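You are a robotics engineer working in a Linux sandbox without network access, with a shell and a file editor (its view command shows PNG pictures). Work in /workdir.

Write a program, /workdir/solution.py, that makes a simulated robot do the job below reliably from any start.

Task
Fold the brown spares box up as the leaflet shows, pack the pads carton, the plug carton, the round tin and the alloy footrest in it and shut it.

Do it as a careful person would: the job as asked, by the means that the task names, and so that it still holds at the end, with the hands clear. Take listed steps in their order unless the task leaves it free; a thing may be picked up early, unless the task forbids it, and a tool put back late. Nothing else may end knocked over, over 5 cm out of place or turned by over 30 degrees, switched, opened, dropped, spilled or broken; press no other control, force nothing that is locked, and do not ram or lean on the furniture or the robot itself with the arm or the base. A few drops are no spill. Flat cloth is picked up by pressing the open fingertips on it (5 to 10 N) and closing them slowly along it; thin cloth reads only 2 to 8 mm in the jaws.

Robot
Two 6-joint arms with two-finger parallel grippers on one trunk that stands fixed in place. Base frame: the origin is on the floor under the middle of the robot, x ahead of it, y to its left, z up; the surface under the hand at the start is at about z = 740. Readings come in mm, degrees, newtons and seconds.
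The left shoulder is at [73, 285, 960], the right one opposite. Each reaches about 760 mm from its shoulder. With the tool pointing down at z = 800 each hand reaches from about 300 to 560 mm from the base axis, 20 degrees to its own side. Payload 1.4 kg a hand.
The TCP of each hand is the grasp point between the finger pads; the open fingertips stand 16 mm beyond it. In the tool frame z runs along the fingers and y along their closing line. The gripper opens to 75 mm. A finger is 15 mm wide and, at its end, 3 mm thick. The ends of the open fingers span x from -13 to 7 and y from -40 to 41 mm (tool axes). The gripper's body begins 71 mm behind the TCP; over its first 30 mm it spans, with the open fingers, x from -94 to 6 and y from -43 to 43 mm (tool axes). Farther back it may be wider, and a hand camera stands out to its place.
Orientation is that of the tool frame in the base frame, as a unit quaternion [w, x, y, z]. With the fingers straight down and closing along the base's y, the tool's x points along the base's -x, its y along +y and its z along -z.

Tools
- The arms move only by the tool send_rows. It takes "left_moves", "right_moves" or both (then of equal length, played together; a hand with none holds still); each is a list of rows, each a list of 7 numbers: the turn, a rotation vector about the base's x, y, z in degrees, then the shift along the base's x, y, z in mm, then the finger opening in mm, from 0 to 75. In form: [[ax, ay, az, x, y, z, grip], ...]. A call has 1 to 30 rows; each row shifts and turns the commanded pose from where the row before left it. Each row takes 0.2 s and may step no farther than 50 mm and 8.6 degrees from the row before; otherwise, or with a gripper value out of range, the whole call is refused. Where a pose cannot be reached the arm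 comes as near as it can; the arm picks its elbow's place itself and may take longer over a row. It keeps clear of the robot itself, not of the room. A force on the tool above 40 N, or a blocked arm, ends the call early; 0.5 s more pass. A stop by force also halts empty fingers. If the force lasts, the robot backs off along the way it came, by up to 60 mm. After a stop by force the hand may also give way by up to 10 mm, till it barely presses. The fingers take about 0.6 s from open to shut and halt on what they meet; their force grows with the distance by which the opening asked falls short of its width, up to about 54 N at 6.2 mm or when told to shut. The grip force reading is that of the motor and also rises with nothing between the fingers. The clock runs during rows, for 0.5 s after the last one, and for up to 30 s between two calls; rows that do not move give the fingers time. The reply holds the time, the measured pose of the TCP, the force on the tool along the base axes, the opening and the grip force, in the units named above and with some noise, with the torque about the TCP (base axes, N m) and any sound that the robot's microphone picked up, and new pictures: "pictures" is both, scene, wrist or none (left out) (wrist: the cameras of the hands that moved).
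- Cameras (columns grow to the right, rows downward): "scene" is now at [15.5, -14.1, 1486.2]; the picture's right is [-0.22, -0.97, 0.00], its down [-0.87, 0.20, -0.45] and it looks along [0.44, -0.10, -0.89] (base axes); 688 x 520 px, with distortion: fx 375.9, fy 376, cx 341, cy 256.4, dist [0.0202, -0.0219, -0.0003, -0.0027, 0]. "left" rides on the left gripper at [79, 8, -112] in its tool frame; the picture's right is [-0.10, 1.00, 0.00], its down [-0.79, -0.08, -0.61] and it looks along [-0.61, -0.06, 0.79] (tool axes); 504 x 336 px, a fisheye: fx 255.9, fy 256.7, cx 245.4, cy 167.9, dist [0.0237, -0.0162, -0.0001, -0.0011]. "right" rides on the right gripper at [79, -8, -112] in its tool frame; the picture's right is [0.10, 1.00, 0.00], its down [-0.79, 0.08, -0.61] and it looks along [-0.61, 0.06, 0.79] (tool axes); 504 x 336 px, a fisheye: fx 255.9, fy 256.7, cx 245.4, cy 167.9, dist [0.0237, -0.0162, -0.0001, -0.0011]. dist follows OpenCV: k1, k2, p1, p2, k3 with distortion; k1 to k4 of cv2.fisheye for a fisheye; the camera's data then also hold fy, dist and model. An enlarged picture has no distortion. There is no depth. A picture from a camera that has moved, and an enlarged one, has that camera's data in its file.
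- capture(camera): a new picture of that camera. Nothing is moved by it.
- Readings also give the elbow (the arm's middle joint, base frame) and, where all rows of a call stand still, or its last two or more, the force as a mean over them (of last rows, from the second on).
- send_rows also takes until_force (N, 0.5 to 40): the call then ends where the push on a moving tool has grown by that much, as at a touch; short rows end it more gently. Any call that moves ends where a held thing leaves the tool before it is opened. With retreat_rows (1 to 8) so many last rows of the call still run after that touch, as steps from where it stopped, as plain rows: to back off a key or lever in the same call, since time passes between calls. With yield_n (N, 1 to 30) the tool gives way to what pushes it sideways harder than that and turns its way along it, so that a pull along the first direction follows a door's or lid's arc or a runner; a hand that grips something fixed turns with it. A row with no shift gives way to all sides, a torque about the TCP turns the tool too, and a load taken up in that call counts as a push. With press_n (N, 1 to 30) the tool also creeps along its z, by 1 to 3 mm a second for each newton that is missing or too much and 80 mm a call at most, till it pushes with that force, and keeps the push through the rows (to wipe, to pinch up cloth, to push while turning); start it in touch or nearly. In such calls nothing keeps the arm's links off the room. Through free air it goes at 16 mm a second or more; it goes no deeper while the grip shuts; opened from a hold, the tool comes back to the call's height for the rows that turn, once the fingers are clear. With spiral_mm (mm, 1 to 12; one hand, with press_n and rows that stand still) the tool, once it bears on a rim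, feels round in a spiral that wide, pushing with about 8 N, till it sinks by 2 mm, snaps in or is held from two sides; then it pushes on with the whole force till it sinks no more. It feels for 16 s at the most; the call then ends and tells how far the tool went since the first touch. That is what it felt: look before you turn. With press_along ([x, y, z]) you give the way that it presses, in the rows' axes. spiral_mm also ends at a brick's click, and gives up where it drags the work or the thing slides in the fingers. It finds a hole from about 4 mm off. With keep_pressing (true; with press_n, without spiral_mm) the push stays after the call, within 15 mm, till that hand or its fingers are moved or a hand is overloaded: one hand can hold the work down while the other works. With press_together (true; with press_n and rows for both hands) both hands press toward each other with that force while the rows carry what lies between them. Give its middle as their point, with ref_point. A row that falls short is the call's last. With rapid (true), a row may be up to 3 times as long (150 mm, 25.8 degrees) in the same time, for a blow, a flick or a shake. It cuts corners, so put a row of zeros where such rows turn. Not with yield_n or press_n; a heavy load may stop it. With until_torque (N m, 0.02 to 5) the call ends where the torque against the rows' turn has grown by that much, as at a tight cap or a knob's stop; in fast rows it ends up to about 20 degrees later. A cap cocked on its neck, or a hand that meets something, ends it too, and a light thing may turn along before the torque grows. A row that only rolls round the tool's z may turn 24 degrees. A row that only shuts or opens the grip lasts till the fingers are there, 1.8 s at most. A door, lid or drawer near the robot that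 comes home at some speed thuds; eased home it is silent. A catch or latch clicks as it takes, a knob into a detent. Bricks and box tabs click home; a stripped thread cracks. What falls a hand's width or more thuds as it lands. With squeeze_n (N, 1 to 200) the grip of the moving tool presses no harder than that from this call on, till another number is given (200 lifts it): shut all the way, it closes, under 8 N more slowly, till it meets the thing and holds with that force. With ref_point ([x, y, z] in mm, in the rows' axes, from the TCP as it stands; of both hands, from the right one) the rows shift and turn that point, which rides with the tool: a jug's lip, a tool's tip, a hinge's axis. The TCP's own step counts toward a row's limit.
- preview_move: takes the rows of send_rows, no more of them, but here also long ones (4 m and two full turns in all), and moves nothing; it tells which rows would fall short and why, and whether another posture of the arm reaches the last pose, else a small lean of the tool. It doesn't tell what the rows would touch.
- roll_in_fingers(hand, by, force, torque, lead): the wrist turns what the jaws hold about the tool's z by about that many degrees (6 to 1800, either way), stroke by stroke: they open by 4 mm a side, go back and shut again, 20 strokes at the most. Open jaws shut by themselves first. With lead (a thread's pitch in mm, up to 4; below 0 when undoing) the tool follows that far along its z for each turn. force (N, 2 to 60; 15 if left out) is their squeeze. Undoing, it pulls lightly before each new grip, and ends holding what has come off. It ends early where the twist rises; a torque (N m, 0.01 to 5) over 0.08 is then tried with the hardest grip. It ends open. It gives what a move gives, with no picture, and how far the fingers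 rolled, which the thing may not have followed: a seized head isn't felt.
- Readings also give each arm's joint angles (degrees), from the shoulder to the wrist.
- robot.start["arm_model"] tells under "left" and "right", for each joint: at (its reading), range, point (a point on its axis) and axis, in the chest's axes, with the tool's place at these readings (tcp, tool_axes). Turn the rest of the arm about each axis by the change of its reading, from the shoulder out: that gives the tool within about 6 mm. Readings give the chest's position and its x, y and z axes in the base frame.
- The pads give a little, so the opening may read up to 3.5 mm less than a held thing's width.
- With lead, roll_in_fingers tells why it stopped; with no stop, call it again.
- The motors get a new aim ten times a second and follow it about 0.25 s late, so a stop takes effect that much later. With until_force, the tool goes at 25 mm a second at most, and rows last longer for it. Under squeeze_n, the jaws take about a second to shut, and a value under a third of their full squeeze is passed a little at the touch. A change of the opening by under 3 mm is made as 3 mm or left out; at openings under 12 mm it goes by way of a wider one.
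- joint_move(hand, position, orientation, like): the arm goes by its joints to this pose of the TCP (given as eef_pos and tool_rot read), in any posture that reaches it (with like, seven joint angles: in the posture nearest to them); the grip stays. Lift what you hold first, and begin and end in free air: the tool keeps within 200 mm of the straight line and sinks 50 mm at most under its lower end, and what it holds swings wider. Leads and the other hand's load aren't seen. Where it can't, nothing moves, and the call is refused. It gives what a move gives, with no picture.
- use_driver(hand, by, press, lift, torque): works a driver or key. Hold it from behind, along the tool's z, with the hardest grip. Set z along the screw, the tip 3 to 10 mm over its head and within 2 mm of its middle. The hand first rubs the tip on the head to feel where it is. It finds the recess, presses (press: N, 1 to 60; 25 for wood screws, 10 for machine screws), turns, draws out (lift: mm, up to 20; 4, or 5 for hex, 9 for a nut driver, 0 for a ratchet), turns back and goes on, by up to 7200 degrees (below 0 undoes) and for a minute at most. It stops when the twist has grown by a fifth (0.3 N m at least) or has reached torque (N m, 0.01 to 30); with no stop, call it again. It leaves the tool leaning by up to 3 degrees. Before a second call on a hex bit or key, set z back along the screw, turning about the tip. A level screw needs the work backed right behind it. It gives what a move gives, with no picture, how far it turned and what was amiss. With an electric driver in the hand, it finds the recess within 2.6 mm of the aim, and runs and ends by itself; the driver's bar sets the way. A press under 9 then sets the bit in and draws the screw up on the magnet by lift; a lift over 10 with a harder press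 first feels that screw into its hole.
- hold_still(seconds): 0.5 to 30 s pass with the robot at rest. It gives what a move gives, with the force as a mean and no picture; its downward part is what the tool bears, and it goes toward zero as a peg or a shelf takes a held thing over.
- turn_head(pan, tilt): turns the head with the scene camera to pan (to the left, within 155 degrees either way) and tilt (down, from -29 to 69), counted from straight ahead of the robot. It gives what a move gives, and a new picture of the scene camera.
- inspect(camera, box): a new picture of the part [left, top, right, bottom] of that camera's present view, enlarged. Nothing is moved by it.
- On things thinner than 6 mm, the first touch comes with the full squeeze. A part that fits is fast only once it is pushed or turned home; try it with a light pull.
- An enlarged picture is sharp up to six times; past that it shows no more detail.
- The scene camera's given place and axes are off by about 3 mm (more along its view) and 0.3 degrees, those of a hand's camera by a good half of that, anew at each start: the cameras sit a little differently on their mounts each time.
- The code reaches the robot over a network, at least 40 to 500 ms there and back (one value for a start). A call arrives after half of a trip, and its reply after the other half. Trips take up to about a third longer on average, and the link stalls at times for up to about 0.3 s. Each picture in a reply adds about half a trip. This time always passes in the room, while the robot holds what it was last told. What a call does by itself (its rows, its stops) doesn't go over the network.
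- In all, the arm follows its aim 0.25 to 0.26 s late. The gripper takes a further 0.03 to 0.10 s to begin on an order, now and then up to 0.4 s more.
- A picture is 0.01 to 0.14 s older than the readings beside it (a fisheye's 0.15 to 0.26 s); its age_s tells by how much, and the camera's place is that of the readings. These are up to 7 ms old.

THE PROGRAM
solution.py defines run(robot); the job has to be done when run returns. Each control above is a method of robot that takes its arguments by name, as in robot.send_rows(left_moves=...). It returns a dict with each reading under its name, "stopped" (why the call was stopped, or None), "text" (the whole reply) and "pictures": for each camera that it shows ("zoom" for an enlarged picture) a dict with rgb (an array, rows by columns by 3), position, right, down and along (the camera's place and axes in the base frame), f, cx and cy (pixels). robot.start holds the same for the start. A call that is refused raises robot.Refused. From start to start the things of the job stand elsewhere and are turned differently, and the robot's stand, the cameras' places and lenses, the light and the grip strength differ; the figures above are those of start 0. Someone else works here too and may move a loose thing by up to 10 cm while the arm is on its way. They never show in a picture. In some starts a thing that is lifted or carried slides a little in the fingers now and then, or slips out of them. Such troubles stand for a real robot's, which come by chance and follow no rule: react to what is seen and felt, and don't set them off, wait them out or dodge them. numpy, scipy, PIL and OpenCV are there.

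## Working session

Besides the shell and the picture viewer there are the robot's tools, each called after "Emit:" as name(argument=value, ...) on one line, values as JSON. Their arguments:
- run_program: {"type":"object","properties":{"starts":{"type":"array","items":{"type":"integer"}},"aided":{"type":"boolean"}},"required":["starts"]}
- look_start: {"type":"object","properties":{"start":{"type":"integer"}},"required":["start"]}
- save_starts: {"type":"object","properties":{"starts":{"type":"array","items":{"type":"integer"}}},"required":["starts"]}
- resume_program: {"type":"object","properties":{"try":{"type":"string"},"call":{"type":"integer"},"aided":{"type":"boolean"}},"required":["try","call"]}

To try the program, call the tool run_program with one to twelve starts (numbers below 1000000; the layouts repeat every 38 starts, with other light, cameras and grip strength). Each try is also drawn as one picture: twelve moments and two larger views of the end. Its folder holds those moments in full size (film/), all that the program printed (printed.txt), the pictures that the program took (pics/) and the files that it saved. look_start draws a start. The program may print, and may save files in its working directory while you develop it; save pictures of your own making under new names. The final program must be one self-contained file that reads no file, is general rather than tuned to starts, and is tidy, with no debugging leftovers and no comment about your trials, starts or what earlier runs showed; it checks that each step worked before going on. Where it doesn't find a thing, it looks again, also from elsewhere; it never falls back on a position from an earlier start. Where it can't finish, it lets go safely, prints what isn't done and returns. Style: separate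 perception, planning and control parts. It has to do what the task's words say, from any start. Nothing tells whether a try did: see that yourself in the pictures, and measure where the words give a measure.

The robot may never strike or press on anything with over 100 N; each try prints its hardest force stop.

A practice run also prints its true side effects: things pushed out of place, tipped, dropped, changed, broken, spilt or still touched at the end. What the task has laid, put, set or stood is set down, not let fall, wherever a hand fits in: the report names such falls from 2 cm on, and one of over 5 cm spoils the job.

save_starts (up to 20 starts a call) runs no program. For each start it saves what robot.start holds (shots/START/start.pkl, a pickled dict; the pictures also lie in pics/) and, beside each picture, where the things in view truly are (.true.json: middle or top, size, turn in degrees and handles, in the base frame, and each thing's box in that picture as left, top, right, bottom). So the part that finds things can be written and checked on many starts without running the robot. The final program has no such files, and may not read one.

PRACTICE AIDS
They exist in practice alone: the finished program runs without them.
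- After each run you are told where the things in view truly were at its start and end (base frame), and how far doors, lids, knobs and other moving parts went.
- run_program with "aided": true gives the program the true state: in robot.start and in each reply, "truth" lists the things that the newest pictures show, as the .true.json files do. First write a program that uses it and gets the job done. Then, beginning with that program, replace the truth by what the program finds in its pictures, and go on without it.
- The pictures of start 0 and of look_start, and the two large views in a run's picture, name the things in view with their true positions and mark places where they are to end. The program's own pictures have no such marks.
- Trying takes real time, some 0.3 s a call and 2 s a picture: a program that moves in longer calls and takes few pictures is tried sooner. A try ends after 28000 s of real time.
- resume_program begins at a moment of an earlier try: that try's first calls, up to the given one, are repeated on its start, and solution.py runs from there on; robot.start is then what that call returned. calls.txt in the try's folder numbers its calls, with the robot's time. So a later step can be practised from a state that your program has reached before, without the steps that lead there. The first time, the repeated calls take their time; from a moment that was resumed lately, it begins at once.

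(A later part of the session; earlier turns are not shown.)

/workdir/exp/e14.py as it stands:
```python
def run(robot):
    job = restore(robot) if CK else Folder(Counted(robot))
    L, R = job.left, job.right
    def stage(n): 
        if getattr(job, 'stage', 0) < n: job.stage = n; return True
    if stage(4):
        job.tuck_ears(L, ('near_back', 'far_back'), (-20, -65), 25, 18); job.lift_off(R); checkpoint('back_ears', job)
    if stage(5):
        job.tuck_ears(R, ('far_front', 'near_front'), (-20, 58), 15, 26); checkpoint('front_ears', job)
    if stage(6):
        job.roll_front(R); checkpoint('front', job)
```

```bash
cd /workdir && wc -l lib/*.py exp/common.py exp/e13.py exp/e14.py && cat lib/a_geom.py lib/b_model.py
```

```text
  256 lib/a_geom.py
   93 lib/b_model.py
  219 lib/c_vision.py
  252 lib/d_control.py
  104 lib/e_eyes.py
  122 lib/f_plan.py
  103 lib/g_hands.py
  107 lib/h_fold.py
   82 exp/common.py
   30 exp/e13.py
   11 exp/e14.py
 1379 total
import cv2
import numpy as np
from scipy.linalg import block_diag
from scipy.optimize import nnls
from scipy.spatial import ConvexHull
from scipy.spatial.transform import Rotation

# ======================================================================
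# Geometry: frames, arm kinematics, cameras (mm and degrees throughout)
# ======================================================================

TABLE_Z = 740.0
X, Y, Z = np.eye(3)


def vec(*values):
    return np.array(values, float)


def unit(v):
    return np.asarray(v, float) / np.linalg.norm(v)


def wrap(angle):
    return (angle + 180.0) % 360.0 - 180.0


def sind(angle):
    return np.sin(np.radians(angle))


def cosd(angle):
    return np.cos(np.radians(angle))


def turn(axis, angle=1.0):
    """Rotation matrix of the rotation vector axis * angle."""
    return cv2.Rodrigues(np.radians(np.asarray(axis, float) * angle))[0]


def rotvec(matrix):
    return Rotation.from_matrix(matrix).as_rotvec(degrees=True)


def frame(rot=None, pos=(0, 0, 0)):
    pose = np.eye(4)
    if rot is not None:
        pose[:3, :3] = rot
    pose[:3, 3] = pos
    return pose


def inverse(pose):
    return frame(pose[:3, :3].T, -pose[:3, :3].T @ pose[:3, 3])


def apply(pose, points):
    return np.asarray(points, float) @ pose[:3, :3].T + pose[:3, 3]


def about(point, axis, angle):
    """The rigid motion that turns about a line."""
    rot = turn(axis, angle)
    return frame(rot, np.asarray(point, float) - rot @ np.asarray(point, float))


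def blend(a, b, share):
    rot = turn(rotvec(b[:3, :3] @ a[:3, :3].T), share) @ a[:3, :3]
    return frame(rot, a[:3, 3] + share * (b[:3, 3] - a[:3, 3]))


def distance(a, b):
    """Shift and turn between two poses."""
    return np.linalg.norm(b[:3, 3] - a[:3, 3]), np.linalg.norm(rotvec(b[:3, :3] @ a[:3, :3].T))


class Kinematics:
    """Closed-form model of one arm, built from the robot's own description."""

    JOINTS = (0, 1, 3, 4, 5, 6)
    HOME = vec(0, 0, 90, 0, 90, 0)

    def __init__(self, model, chest):
        points = [vec(*model["point"][j]) + chest for j in self.JOINTS]
        axes = [unit(model["axis"][j]) for j in self.JOINTS]
        tool = frame(np.array(model["tool_axes"], float).T, vec(*model["tcp"]) + chest)
        for n, j in enumerate(self.JOINTS):
            motion = about(points[n], axes[n], self.HOME[n] - model["at"][j])
            for k in range(n + 1, 6):
                points[k], axes[k] = apply(motion, points[k]), motion[:3, :3] @ axes[k]
            tool = motion @ tool
        self.points, self.axes = np.array(points), np.round(axes)
        self.tool = frame(np.round(tool[:3, :3]), tool[:3, 3])
        self.limits = np.array([model["range"][j] for j in self.JOINTS], float)
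        self.base = self.points[0]
        self.wrist = vec(self.points[4][0], self.base[1], self.points[5][2])
        self.wrist_in_tool = apply(inverse(self.tool), self.wrist)

    def links(self, q):
        motions, motion = [], np.eye(4)
        for point, axis, angle in zip(self.points, self.axes, q - self.HOME):
            motion = motion @ about(point, axis, angle)
            motions.append(motion)
        return motions

    def forward(self, q):
        return self.links(q)[-1] @ self.tool

    def jacobian(self, q):
        """Tool shift (mm) and turn (degrees) per degree of each joint."""
        motions = self.links(q)
        tcp = (motions[-1] @ self.tool)[:3, 3]
        columns = []
        for motion, point, axis in zip(motions, self.points, self.axes):
            axis = motion[:3, :3] @ axis
            columns.append(np.r_[np.radians(np.cross(axis, tcp - apply(motion, point))), axis])
        return np.array(columns).T

    def solve(self, pose):
        """Elbow-up joint angles for a tool pose, and the margin to the nearest limit (below 0: out of reach)."""
        wrist = apply(pose, self.wrist_in_tool) - self.base
        yaw = np.degrees(np.arctan2(wrist[1], wrist[0]))
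        rot = turn(Z, -yaw) @ pose[:3, :3]
        side = np.degrees(np.arcsin(np.clip(rot[1, 2], -1, 1)))
        pitch = wrap(np.degrees(np.arctan2(-rot[2, 2], rot[0, 2])) - 45) + 45
        roll = (turn(Y, pitch) @ turn(Z, side)).T @ rot @ self.tool[:3, :3].T
        roll = np.degrees(np.arctan2(roll[2, 1], roll[1, 1]))
        shoulder = self.points[1] - self.base
        upper, fore = self.points[2] - self.points[1], self.points[3] - self.points[2]
        link = self.wrist[0] - self.points[3][0]
        out = np.hypot(wrist[0], wrist[1]) - link * cosd(pitch) - shoulder[0]
        up = wrist[2] + link * sind(pitch) - shoulder[2]
        a, b, c = upper[2], np.hypot(fore[0], fore[2]), np.hypot(out, up)
        reach = min(c, a + b - 1e-3)
        bend = np.degrees(np.arccos(np.clip((reach ** 2 - a * a - b * b) / (2 * a * b), -1, 1)))
        q2 = np.degrees(np.arctan2(out, up) - np.arctan2(b * sind(bend), a + b * cosd(bend)))
        q3 = bend + np.degrees(np.arctan2(fore[2], fore[0]))
        q = vec(yaw * self.axes[0][2], q2, q3, wrap(pitch - q2 - q3 + 90),
                90 + side * self.axes[4][2], roll * self.axes[5][0])
        margin = min((q - self.limits[:, 0]).min(), (self.limits[:, 1] - q).min(), (a + b - c) / 2)
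        return q, margin


class View:
    """A picture with its camera; pose is the camera's frame (right, down, along) in the world."""

    def __init__(self, data):
        self.rgb = np.asarray(data["rgb"])
        axes = np.array([data["right"], data["down"], data["along"]], float).T
        self.given = frame(Rotation.from_matrix(axes).as_matrix(), data["position"])
        self.pose = self.given
        self.focal = vec(data["f"], data.get("fy", data["f"]))
        self.centre = vec(data["cx"], data["cy"])
        self.model = data.get("model")
        self.dist = np.asarray(data.get("dist", np.zeros(5)), float)
        self.size = vec(self.rgb.shape[1], self.rgb.shape[0])

    def project(self, points, pose=None):
        local = apply(inverse(self.pose if pose is None else pose), points)
        x, y, z = local[..., 0], local[..., 1], local[..., 2]
        k = self.dist
        if self.model == "fisheye":
            radius = np.maximum(np.hypot(x, y), 1e-9)
            t = np.arctan2(radius, z)
            t2 = np.minimum(t, 1.4) ** 2
            scale = t * (1 + t2 * (k[0] + t2 * (k[1] + t2 * (k[2] + t2 * k[3])))) / radius
            a, b = x * scale, y * scale
        else:
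            z = np.maximum(z, 1.0)
            a, b = x / z, y / z
            r2 = np.minimum(a * a + b * b, 2.5)
            gain = 1 + r2 * (k[0] + r2 * (k[1] + r2 * k[4]))
            a, b = (a * gain + 2 * k[2] * a * b + k[3] * (r2 + 2 * a * a),
                    b * gain + k[2] * (r2 + 2 * b * b) + 2 * k[3] * a * b)
        return np.stack([a, b], -1) * self.focal + self.centre

    def rays(self, pixels):
        """Unit directions in the world of the given pixels."""
        flat = ((np.asarray(pixels, float) - self.centre) / self.focal).reshape(-1, 1, 2)
        if self.model == "fisheye":
            flat = cv2.fisheye.undistortPoints(flat, np.eye(3), self.dist[:4])
        else:
            flat = cv2.undistortPoints(flat, np.eye(3), self.dist)
        rays = np.c_[flat.reshape(-1, 2), np.ones(len(flat))] @ self.pose[:3, :3].T
        return rays / np.linalg.norm(rays, axis=1, keepdims=True)

    def inside(self, pixels, border=0):
        ok = np.all((pixels >= border) & (pixels <= self.size - 1 - border), axis=-1)
        if self.model == "fisheye":
            ok &= np.linalg.norm((pixels - self.centre) / self.focal, axis=-1) < 1.03
        return ok

    def sample(self, image, pixels):
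        pixels = np.asarray(pixels, np.float32)
        shape = pixels.shape[:-1]
        grid = pixels.reshape(-1, shape[-1], 2)
        values = cv2.remap(image, grid[..., 0].copy(), grid[..., 1].copy(), cv2.INTER_LINEAR,
                           borderMode=cv2.BORDER_REPLICATE)
        return values.reshape(shape + image.shape[2:])


def corners(xs, ys, zs):
    return [(x, y, z) for x in xs for y in ys for z in zs]


def hand_parts(opening):
    """The hand as convex point sets in the tool frame: two fingers, body, wrist, camera."""
    fingers = []
    for s in (-1, 1):
        inner = s * opening / 2
        fingers.append(corners((-3, 6), (inner, inner + 3 * s), (16,))
                       + corners((-60, 8), (inner, inner + 22 * s), (-55,))
                       + corners((-92, 8), (inner, inner + 22 * s), (-71,)))
    return [np.array(part, float) for part in fingers + [
        corners((-94, 8), (-52, 52), (-66, -101)),
        corners((-78, -10), (-34, 34), (-101, -200)),
        corners((68, 100), (-22, 22), (-106, -138)) + corners((-12,), (-8, 8), (-112, -130))]]


def gap(a, b):
    """Distance between two convex point sets; 0 if they overlap."""
    points = (a[:, None] - b[None]).reshape(-1, 3)
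    weights = nnls(np.vstack([points.T, np.full(len(points), 1e4)]), vec(0, 0, 0, 1e4), maxiter=2000)[0]
    return np.linalg.norm(weights @ points)


def clearance(these, those, enough=60.0):
    """Least distance between two lists of convex point sets, up to enough."""
    for a in these:
        for b in those:
            if np.maximum(a.min(0) - b.max(0), b.min(0) - a.max(0)).max() < enough:
                enough = min(enough, gap(a, b))
    return enough


def hidden_by(hulls, points, eye, margin):
    """Which points lie behind any of the convex point sets, as seen from the eye."""
    hidden = np.zeros(len(points), bool)
    for hull in hulls:
        planes = ConvexHull(hull).equations
        start = planes[:, :3] @ eye + planes[:, 3] - margin
        rate = (points - eye) @ planes[:, :3].T
        share = -start / np.where(np.abs(rate) < 1e-9, 1e-9, rate)
        enter = np.where(rate < 0, share, 0).max(1)
        leave = np.where(rate >= 0, share, 1).min(1)
        hidden |= enter < np.minimum(leave, 1)
    return hidden


def arm_parts(kin, q):
    """Upper arm, forearm and wrist motors as convex point sets in the world."""
    motions, p = kin.links(q), kin.points
    parts = ((1, p[1], corners((-38, 38), (-42, 42), (-30, 300))),
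             (2, p[2], corners((-35,), (-42, 42), (-35, 95)) + corners((280,), (-38, 38), (25, 95))),
             (3, p[3], corners((-35, 105), (-38, 38), (-35, 90))))
    return [apply(motions[link], origin + np.array(points, float)) for link, origin, points in parts]


# ======================================================================
# The blank. Box frame: origin under the floor's middle, y towards the lid
# ======================================================================

CARD = 2.8


class Panel:
    """A rigid panel of the flat blank; a positive fold lifts it off the bench."""

    def __init__(self, parent, outline, outward=(0, 0), offset=0.0, creases=()):
        self.parent = parent
        self.outline = np.array(outline, float)
        self.outward = vec(*outward, 0)
        self.hinge = self.outward * offset + Z * CARD / 2
        self.axis = np.cross(self.outward, Z)
        self.depth = (self.outline @ self.outward[:2]).max() - offset
        self.creases = creases


def symmetric(half):
    return list(half) + [(-x, y) for x, y in reversed(half)]


def make_panels():
    """Each outline's last edge is its own crease; creases lists the edges that join other panels."""
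    panels = {
        "floor": Panel(None, symmetric([(91.5, -86.6), (91.5, 86.6)]), creases=(0, 1, 2)),
        "front": Panel("floor", symmetric([(91.5, -86.6), (91.5, -89.5), (93.2, -95), (93.2, -139.7)]),
                       (0, -1), 86.6, (3,)),
        "top": Panel("front", symmetric([(89.2, -139.7), (89.0, -146.4)]), (0, -1), 139.7, (1,)),
        "inner": Panel("top", symmetric([(89.0, -146.4), (86.6, -197.3), (68.8, -197.3), (66.8, -200.2),
                                         (35.2, -200.2), (33.2, -197.3)]), (0, -1), 146.4),
        "back": Panel("floor", symmetric([(91.5, 86.6), (91.5, 139.6)]), (0, 1), 86.6, (1,)),
        "lid": Panel("back", symmetric([(87.4, 139.6), (87.4, 145.7), (87.4, 294.5), (87.4, 302.0)]),
                     (0, 1), 139.6, (1, 3, 5)),
        "flap": Panel("lid", symmetric([(82.3, 302.0), (70.8, 346.0)]), (0, 1), 302.0),
    }
    for name, s in (("near", -1), ("far", 1)):
        panels[name] = Panel("floor", [(s * 91.5, -83.3), (s * 144.4, -83.3), (s * 144.4, 83.3), (s * 91.5, 83.3)],
                             (s, 0), 91.5, (0, 2))
        for end, e in (("front", -1), ("back", 1)):
            ear = [(94.6, 83.3), (94.6, 142.8), (132.5, 142.8), (142.3, 123.4), (142.3, 83.3)]
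            panels[name + "_" + end] = Panel(name, [(s * x, e * y) for x, y in ear], (0, e), 83.3)
        wing = [(87.4, 145.7), (96, 147.5), (106, 154), (114.5, 163.5), (122.5, 176.5), (132, 195), (132, 276),
                (87.4, 294.5)]
        panels[name + "_wing"] = Panel("lid", [(s * x, y) for x, y in wing], (s, 0), 87.4)
    return panels


PANELS = make_panels()
SLOTS = [np.array([(s * 32.7, -77.5), (s * 69, -77.5), (s * 69, -82.2), (s * 32.7, -82.2)], float) for s in (-1, 1)]


class Box:
    """Where the blank lies (x, y, yaw) and how far each crease is folded."""

    def __init__(self, x, y, yaw, **folds):
        self.state = dict({name: 0.0 for name in PANELS}, x=x, y=y, yaw=yaw, z=0.0, roll=0.0, pitch=0.0)
        self.state.update(folds)

    def changed(self, **values):
        return Box(**dict(self.state, **values))

    def __getitem__(self, key):
        return self.state[key]

    @property
    def pose(self):
        s = self.state
        return frame(turn(Z, s["yaw"]) @ turn(vec(s["roll"], s["pitch"], 0)), (s["x"], s["y"], TABLE_Z + s["z"]))

    def frames(self):
        """For each panel the motion from the flat blank's coordinates into the world."""
        frames = {}
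        for name, panel in PANELS.items():
            if panel.parent is None:
                frames[name] = self.pose
            else:
                frames[name] = frames[panel.parent] @ about(panel.hinge, panel.axis, self.state[name])
        return frames

    def slabs(self, names=PANELS):
        """The panels as convex point sets in the world."""
        frames = self.frames()
        return [apply(frames[n], [(x, y, z) for x, y in PANELS[n].outline for z in (0, CARD)]) for n in names]


def carried(name):
    """A panel and all those that hang on it."""
    return [name] + [n for child, panel in PANELS.items() if panel.parent == name for n in carried(child)]
```

```bash
cd /workdir && cat lib/d_control.py lib/f_plan.py
```

```text
# ======================================================================
# Control: the two arms
# ======================================================================

STIFFNESS = vec(80, 80, 80, 22, 15, 15)
FRICTION_LAG = vec(0.33, 1.1, 0.8, 0.7, 0.55, 0.55)
WRIST_DELAY = vec(0, 0, 0, 0.17, 0.16, 0.13)
LINK_FLEX = 0.11
MOST_GIVE = 12.0
ROW_TIME = 0.2
STAND = (((-44, 0, -60), 232, 930), ((84, 0, -122), 194, 893))


class Failure(Exception):
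    """A step cannot be done or did not work."""


class PoseError:
    """Learns how the true tool pose differs from the one read: joint offsets, sag, play, and the seat of base and hand."""

    SPREADS = np.r_[[1.5] * 6, 0.01, 0.08, 0.12, 0.25, 0.4, 0.2, [0.05] * 6, [2.5] * 3, [0.25] * 3, [6.0] * 3,
                    0.4, 0.6, 0.3]
    TYPICAL = np.r_[[0.0] * 6, 0, 0.03, 0.1, 0.35, 0.4, 0, -0.14, -0.03, 0, 0, -0.13, -0.1, [0.0] * 9, 0, -1.1, 0]
    MASSES = ((1, 1, vec(0, 0, 132), 1.5), (2, 2, vec(122, 0, 55), 1.0), (3, 3, vec(50, 0, 20), 0.5),
              (4, 4, vec(0, 0, -40), 0.4), (5, 4, vec(80, 0, -50), 0.7))

    def __init__(self, kin):
        self.kin = kin
        self.mean, self.cov = self.TYPICAL.copy(), np.diag(self.SPREADS ** 2)

    def gravity(self, q):
        motions, torques = self.kin.links(q), np.zeros(6)
        for link, origin, offset, mass in self.MASSES:
            centre = apply(motions[link], self.kin.points[origin] + offset)
            for j in range(link + 1):
                axis, arm = motions[j][:3, :3] @ self.kin.axes[j], centre - apply(motions[j], self.kin.points[j])
                torques[j] += (axis[1] * arm[0] - axis[0] * arm[1]) * 9.81e-3 * mass
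        return torques

    def basis(self, q, heading):
        jac, tool = self.kin.jacobian(q), self.kin.forward(q)
        swing = np.radians(np.cross(np.eye(3), tool[:3, 3] - self.kin.base)).T
        return np.c_[jac, jac * self.gravity(q), jac * heading, np.kron(np.eye(2), tool[:3, :3]),
                     np.block([[np.eye(3), swing], [np.zeros((3, 3)), np.eye(3)]])]

    def true_pose(self, q, heading):
        """The joints' share of the error is applied exactly, the seats' share to first order."""
        m = self.mean
        tool = self.kin.forward(q + m[:6] + m[6:12] * self.gravity(q) + m[12:18] * heading)
        return frame(pos=m[24:27]) @ about(self.kin.base, m[27:30], 1.0) @ tool @ frame(turn(m[21:24]), m[18:21])

    def spreads(self, q):
        basis = self.basis(q, np.zeros(6))
        variance = np.diag(basis @ self.cov @ basis.T)
        return np.sqrt(variance[:3].max()) + 1.0, np.sqrt(variance[3:].max()) + 0.3

    def learn(self, q, heading, seen, cov, centre, doubt):
        """seen: the tool's pose as a picture of the box gives it; doubt: covariance of the box's x, y and yaw.
        Returns the box's share of the miss, and the doubt that is left."""
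        expected, size = self.true_pose(q, heading), len(self.mean)
        miss = np.r_[seen[:3, 3] - expected[:3, 3], rotvec(seen[:3, :3] @ expected[:3, :3].T)]
        swing = np.r_[np.radians(np.cross(Z, seen[:3, 3] - centre)), Z]
        basis = np.c_[self.basis(q, heading), -np.eye(6)[:, :2], -swing]
        prior = block_diag(self.cov, doubt)
        noise = cov + np.diag([0.6 ** 2] * 3 + [0.12 ** 2] * 3)
        gain = prior @ basis.T @ np.linalg.inv(basis @ prior @ basis.T + noise)
        step, left = gain @ miss, prior - gain @ basis @ prior
        self.mean, self.cov, self.miss = self.mean + step[:size], left[:size, :size], miss
        return step[size:], left[size:, size:]


def read_pose(reply, name):
    w, x, y, z = reply[name + "_tool_rot"]
    return frame(Rotation.from_quat([x, y, z, w]).as_matrix(), reply[name + "_eef_pos"])


class Arm:
    """One arm's state: what it was told (aim), what it is meant to reach (goal) and where it truly is (pose)."""

    def __init__(self, name, start):
        self.name, self.side = name, 1 if name == "left" else -1
        self.kin = Kinematics(start["arm_model"][name], vec(*start["chest position"]))
        self.error = PoseError(self.kin)
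        self.mount = inverse(read_pose(start, name)) @ View(start["pictures"][name]).given
        self.heading, self.trim = np.zeros((2, 6))
        self.q = self.kin.solve(read_pose(start, name))[0]
        self.read(start)
        self.grip = float(np.clip(self.opening, 0, 75))
        self.forget_aim()

    def read(self, reply):
        q = self.kin.solve(read_pose(reply, self.name))[0]
        self.heading = np.clip(self.heading + (q - self.q) / 0.4, -1, 1)
        self.q, self.opening = q, reply[self.name + "_opening"]
        self.force, self.squeeze = vec(*reply[self.name + "_ft_force"]), reply[self.name + "_finger_force"]

    def forget_aim(self):
        """After a stop the robot holds the pose that it has reached."""
        self.aim, self.goal_q, self.goal = self.kin.forward(self.q), self.q, self.pose
        self.lead, self.push = np.zeros((2, 6))

    @property
    def pose(self):
        return self.error.true_pose(self.q, self.heading)

    def point(self, at):
        """Where a point of the tool truly is, with the links bent by the present push."""
        return apply(self.error.true_pose(self.q - LINK_FLEX * self.give(self.q, self.push), self.heading), at)

    def joints_for(self, pose):
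        """The readings at which the tool truly has this pose."""
        wanted = pose
        for _ in range(3):
            q, margin = self.kin.solve(wanted)
            wanted = pose @ inverse(self.error.true_pose(q, np.zeros(6))) @ self.kin.forward(q)
        return self.kin.solve(wanted)

    def margin(self, pose):
        """Above 0 if the arm reaches the pose without meeting a joint's limit or the robot's stand."""
        q, margin = self.joints_for(pose)
        for point, front, top in STAND:
            x, _, z = apply(self.kin.forward(q), point)
            margin = min(margin, max(x - front, z - top) / 2)
        return margin

    def hulls(self, pose, opening):
        """Hand and arm as convex point sets, with the tool at this pose."""
        return [apply(pose, part) for part in hand_parts(opening)] + arm_parts(self.kin, self.kin.solve(pose)[0])

    def give(self, q, push):
        """By how many degrees the joints yield while the tool exerts this force (N) and torque (N m)."""
        jac = self.kin.jacobian(q)
        give = np.degrees((np.degrees(jac[:3].T @ push[:3]) / 1000 + jac[3:].T @ push[3:]) / STIFFNESS)
        return give / max(1.0, np.abs(give).max() / MOST_GIVE)

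    def sample(self, steps, speed):
        """Joint angles, opening and push for each row along straight legs between the waypoints."""
        samples, pose, grip, push = [], self.goal, self.grip, self.push
        for step in steps:
            shift, angle = distance(pose, step.pose)
            target = grip if step.grip is None else step.grip
            count = int(np.ceil(max(shift / (ROW_TIME * speed), angle / min(6.0, 0.06 * speed), abs(target - grip) / 25,
                                    np.linalg.norm((step.push - push)[:3]) / 4, step.wait / ROW_TIME, 0.5) - 1e-6))
            for share in np.arange(1, count + 1) / count:
                q, margin = self.joints_for(blend(pose, step.pose, share))
                if margin < -1:
                    raise Failure("the %s arm cannot reach %s" % (self.name, np.round(step.pose[:3, 3])))
                samples.append((q, grip + (target - grip) * share, push + (step.push - push) * share))
            pose, grip, push = step.pose, target, step.push
        return samples

    def swing(self, poses, grip, speed):
        """Samples that go from pose to pose by the joints."""
        samples, q = [], self.goal_q
        for pose in poses:
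            target, margin = self.joints_for(pose)
            if margin < -1:
                raise Failure("the %s arm cannot reach %s" % (self.name, np.round(pose[:3, 3])))
            shift, angle = distance(self.kin.forward(q), self.kin.forward(target))
            count = int(max(shift / (ROW_TIME * speed), angle / 7, np.abs(target - q).max() / 7)) + 1
            samples += [(q + (target - q) * share, grip, np.zeros(6)) for share in np.arange(1, count + 1) / count]
            q = target
        return samples

    def rows(self, samples):
        """The samples as rows, led ahead by the friction's lag, the wrist's delay and the yield under the push."""
        rows, samples = [], samples + samples[-1:]
        for n, (q, self.grip, self.push) in enumerate(samples):
            rate = (samples[min(n + 1, len(samples) - 1)][0] - self.goal_q) / (2 * ROW_TIME)
            self.lead = np.clip(self.lead + (q - self.goal_q) / 0.15, -1, 1)
            self.goal_q = q
            command = q + FRICTION_LAG * self.lead + WRIST_DELAY * rate + self.trim
            command += (1 + LINK_FLEX) * self.give(q, self.push)
            aim = self.kin.forward(np.clip(command, *self.kin.limits.T))
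            row = np.r_[rotvec(aim[:3, :3] @ self.aim[:3, :3].T), aim[:3, 3] - self.aim[:3, 3]]
            row /= max(1.0, np.linalg.norm(row[:3]) / 8.55, np.linalg.norm(row[3:]) / 49.5)
            self.aim = frame(turn(row[:3]) @ self.aim[:3, :3], self.aim[:3, 3] + row[3:])
            rows.append([*map(float, row), float(np.clip(self.grip, 0, 75))])
        self.goal = self.error.true_pose(self.goal_q, np.zeros(6))
        return rows


class Step:
    """A waypoint: true tool pose, finger opening (None: unchanged), the force that the tool's point at pushes with
    (or force and torque about the TCP), and the least time for the leg."""

    def __init__(self, pose, grip=None, push=(0, 0, 0), at=(0, 0, 16), wait=0.0):
        self.pose, self.grip, self.wait = pose, grip, wait
        self.push = push if len(push) == 6 else np.r_[push, np.cross(pose[:3, :3] @ at, push) / 1000]


class Rig:
    """Sends paths to the robot and keeps both arms' state."""

    def __init__(self, robot):
        self.robot = robot
        self.left, self.right = Arm("left", robot.start), Arm("right", robot.start)
        self.arms = (self.left, self.right)
        self.reply = robot.start

    def other(self, arm):
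        return self.right if arm is self.left else self.left

    def take(self, reply):
        self.reply = reply
        for arm in self.arms:
            if arm.name + "_eef_pos" in reply:
                arm.read(reply)
        return reply

    def move(self, arm, *steps, **options):
        return self.move_both({arm: steps}, **options)

    def move_both(self, paths, speed=150.0, free=False, **options):
        """Follow the waypoints at speed mm a second; free: they end in free air, where the miss trims the joints.
        Returns why the robot stopped early, or None."""
        return self.play({arm: arm.sample([s if isinstance(s, Step) else Step(s) for s in steps], speed)
                          for arm, steps in paths.items()}, free, **options)

    def play(self, plans, free=False, **options):
        length = max(len(samples) for samples in plans.values())
        for part in np.array_split(np.arange(length), int(np.ceil(length / 29))):
            moves = {arm.name + "_moves": arm.rows([samples[min(n, len(samples) - 1)] for n in part])
                     for arm, samples in plans.items()}
            reply = self.take(self.robot.send_rows(**moves, **options))
            if reply["stopped"]:
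                for arm in self.arms:
                    arm.forget_aim()
                return reply["stopped"]
            if "out of reach" in reply["text"]:
                log("OUT OF REACH", [v for k, v in reply.items() if "out of reach" in k])  # dev
                return self.hold_measured(plans)
        for arm in plans if free else ():
            arm.trim = np.clip(arm.trim + 0.3 * np.clip(arm.goal_q - arm.q, -0.8, 0.8), -1.0, 1.0)
        return None

    def hold_measured(self, arms, rise=15.0):
        """After a call that fell short the aim is not known: set it anew a little above the present pose."""
        for arm in arms:
            pose = frame(pos=Z * rise) @ arm.kin.forward(arm.q)
            x, y, z, w = Rotation.from_matrix(pose[:3, :3]).as_quat()
            try:
                self.take(self.robot.joint_move(hand=arm.name, position=pose[:3, 3].tolist(), orientation=[w, x, y, z],
                                                like=list(self.reply[arm.name + "_joint angles"])))
            except self.robot.Refused as refusal:
                log("REFUSED", refusal)  # dev
                pose = arm.kin.forward(arm.q)
            arm.forget_aim()
            arm.aim = pose
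        return "out of reach"


# ======================================================================
# Planning: hand poses and paths, worked out from the box as it is seen
# ======================================================================

TIP = vec(1.5, 0, 16)


def hand(yaw, lean, tip, at=TIP):
    """A tool pose with its point at on tip; lean: the direction that the fingers point to, and how far from down."""
    rot = turn(vec(sind(lean[0]), -cosd(lean[0]), 0), lean[1]) @ turn(Z, yaw) @ DOWN
    return frame(rot, vec(*tip) - rot @ at)


def raised(pose, height):
    return frame(pos=Z * height) @ pose


def drawn_back(pose, length):
    return pose @ frame(pos=-Z * length)


def free_way(arm, target, grip, obstacles, speed):
    """Samples that take the arm to the target clear of the obstacles, over the top where need be."""
    def room(q):
        hulls = arm.hulls(arm.error.true_pose(q, np.zeros(6)), max(grip, arm.grip))
        return min(clearance(hulls, obstacles, 25.0), min(hull[:, 2].min() for hull in hulls[:5]) - TABLE_Z)

    needed = min(room(arm.goal_q), room(arm.joints_for(target)[0]), 25.0) - 3
    best = None
    for height in (0, 120, 190, 260, 330):
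        lifted = [raised(pose, TABLE_Z + height - pose[2, 3]) for pose in (arm.goal, target)
                  if pose[2, 3] < TABLE_Z + height - 10]
        samples = arm.swing([pose for pose in lifted if arm.margin(pose) > 0] + [target], grip, speed)
        least = min(room(q) for q, _, _ in samples)
        if least >= needed:
            return samples
        if best is None or least > best[0]:
            best = least, samples
    if best[0] <= 0 < needed:
        raise Failure("the %s arm finds no free way" % arm.name)
    return best[1]


def crease_moment(angle, length):
    """What a crease of this length resists with (N mm) when first bent to this angle."""
    return length / 167 * min(13.0 * angle, 101 + 5.6 * angle)


class Straddle:
    """The jaws across a crease whose inner panel lies on the bench: u runs outward from the crease, z up from the
    bench, and lean tips the hand inward. The hand camera is on the side that camera (a world direction) names, and
    tilt tips the hand to that side."""

    def __init__(self, box, name, along, camera, tilt=0.0):
        panel = PANELS[name]
        side = np.cross(Z, panel.outward)
        place = frame(np.c_[panel.outward, side, Z], panel.hinge * (1, 1, 0) + np.abs(side) * along)
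        self.frame = box.frames()[panel.parent] @ place
        self.depth = 50.9 if name == "inner" else panel.depth
        self.axis, self.length = -self.frame[:3, 1], np.linalg.norm(panel.outline[0] - panel.outline[-1])
        self.sense = np.sign(self.frame[:3, 1] @ camera)
        self.rot = turn(Z, -90 * self.sense) @ DOWN @ turn(Y, -tilt)
        self.tip = TIP + X * 4.5 * (tilt > 0)

    def pose(self, lean, u, z, at):
        rot = turn(Y, -lean) @ self.rot
        return self.frame @ frame(rot, vec(u, 0, z) - rot @ at)

    def heel(self, opening):
        """The inner fingertip's outer corner, in the tool frame."""
        return self.tip - Y * self.sense * (opening / 2 + 3)

    def standing(self, lean, inset, opening, press=0.0, height=CARD, grip=None, wait=0.0, both=False, inward=0.0):
        """The inner fingertip on the inner panel, its heel inset from the crease; both: the press is shared."""
        heel, push = self.heel(opening), -Z * press - self.frame[:3, 0] * inward
        return Step(self.pose(lean, -inset, height, heel), grip, push, self.tip if both else heel, wait)

    def span(self, lean, inset, start):
        """The opening while the outer pad carries the panel's edge along from the angle start."""
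        rise = min(self.depth * sind(start) + inset * sind(lean), 0.9 * self.depth)
        return np.sqrt(self.depth ** 2 - rise ** 2) + inset * cosd(lean) - 3

    def greatest_lean(self, arm, wanted):
        for lean in range(20, wanted + 1, 2):
            if min(arm.margin(self.standing(lean, *place).pose) for place in ((18, 45), (6, 3))) < 3:
                return lean - 2
        return wanted


def ear_path(box, name, camera, tilt):
    """The shut fingertips come down outside an ear, push it round far past square, low down, and leave again."""
    panel, steps = PANELS[name], []
    side = np.sign(panel.outline[0, 0])
    spot = vec(side * 105, panel.outward[1] * 128, -4)
    sweep = [(angle, 1.0 - angle / 400, 0, 0) for angle in (*range(0, 151, 15), 150)]
    for angle, load, out, height in [(0, 0, 40, 65), (0, 0, 36, 4), (0, 0, 14, 2), *sweep, (105, 0.2, 0, 0), (50, 0, 0, 0), (50, 0, 0, 65)]:
        place = box.changed(**{name: angle}).frames()[name]
        lean = turn(unit(np.cross(place[:3, 2], Z)), np.interp(angle, (60, 130), (0, 22)))
        rot = lean @ turn(Z, box["yaw"] + camera - 180) @ DOWN @ turn(Y, -tilt)
        pose = frame(rot, apply(place, spot) + Z * height + box.pose[:3, 0] * side * out - rot @ TIP)
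        steps.append(Step(pose, 0, place[:3, 2] * load * crease_moment(angle, 48) / 45))
    return steps


def front_path(box):
    """The inner finger's back goes under the front strip and raises the wall; then the outer finger holds the wall
    upright while the inner one rolls the rest over and down."""
    jaw = Straddle(box, "front", 0, -X)
    #        lean, u, z, opening, push outward, push up
    table = ((-50, 130, 70, 0, 0, 0), (-50, 130, 7, 0, 0, 0), (-50, 100, 6, 0, -1, 0), (-50, 73, 7, 0, -4, 0),
             (-50, 70, 25, 0, -3, 3), (-50, 63, 41, 0, -3, 4), (-50, 49, 55, 0, -4, 4), (-50, 30, 66, 0, -6, 4),
             (-50, 8, 71, 12, -8, 2), (-50, -14, 73, 36, -10, 0), (-46, -38, 84, 52, -12, -3),
             (-31, -46, 71, 51, -9, -7), (-18, -48, 56, 48, -5, -10), (-8, -46, 41, 44, -3, -12),
             (0, -40, 28, 37, -3, -12), (0, -30, 20, 26, -4, -9), (0, -16, 16, 10, -7, -5), (0, -14, 16, 0, -9, -3),
             (0, -14, 16, 0, -9, -3))
    steps = []
    for lean, u, z, opening, outward, up in table:
        heel = jaw.heel(max(opening, 9) if u < 0 else opening)
        steps.append(Step(jaw.pose(lean, u, z, heel), opening, jaw.frame[:3, 0] * outward + Z * up, heel, 0.4))
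    return steps
```

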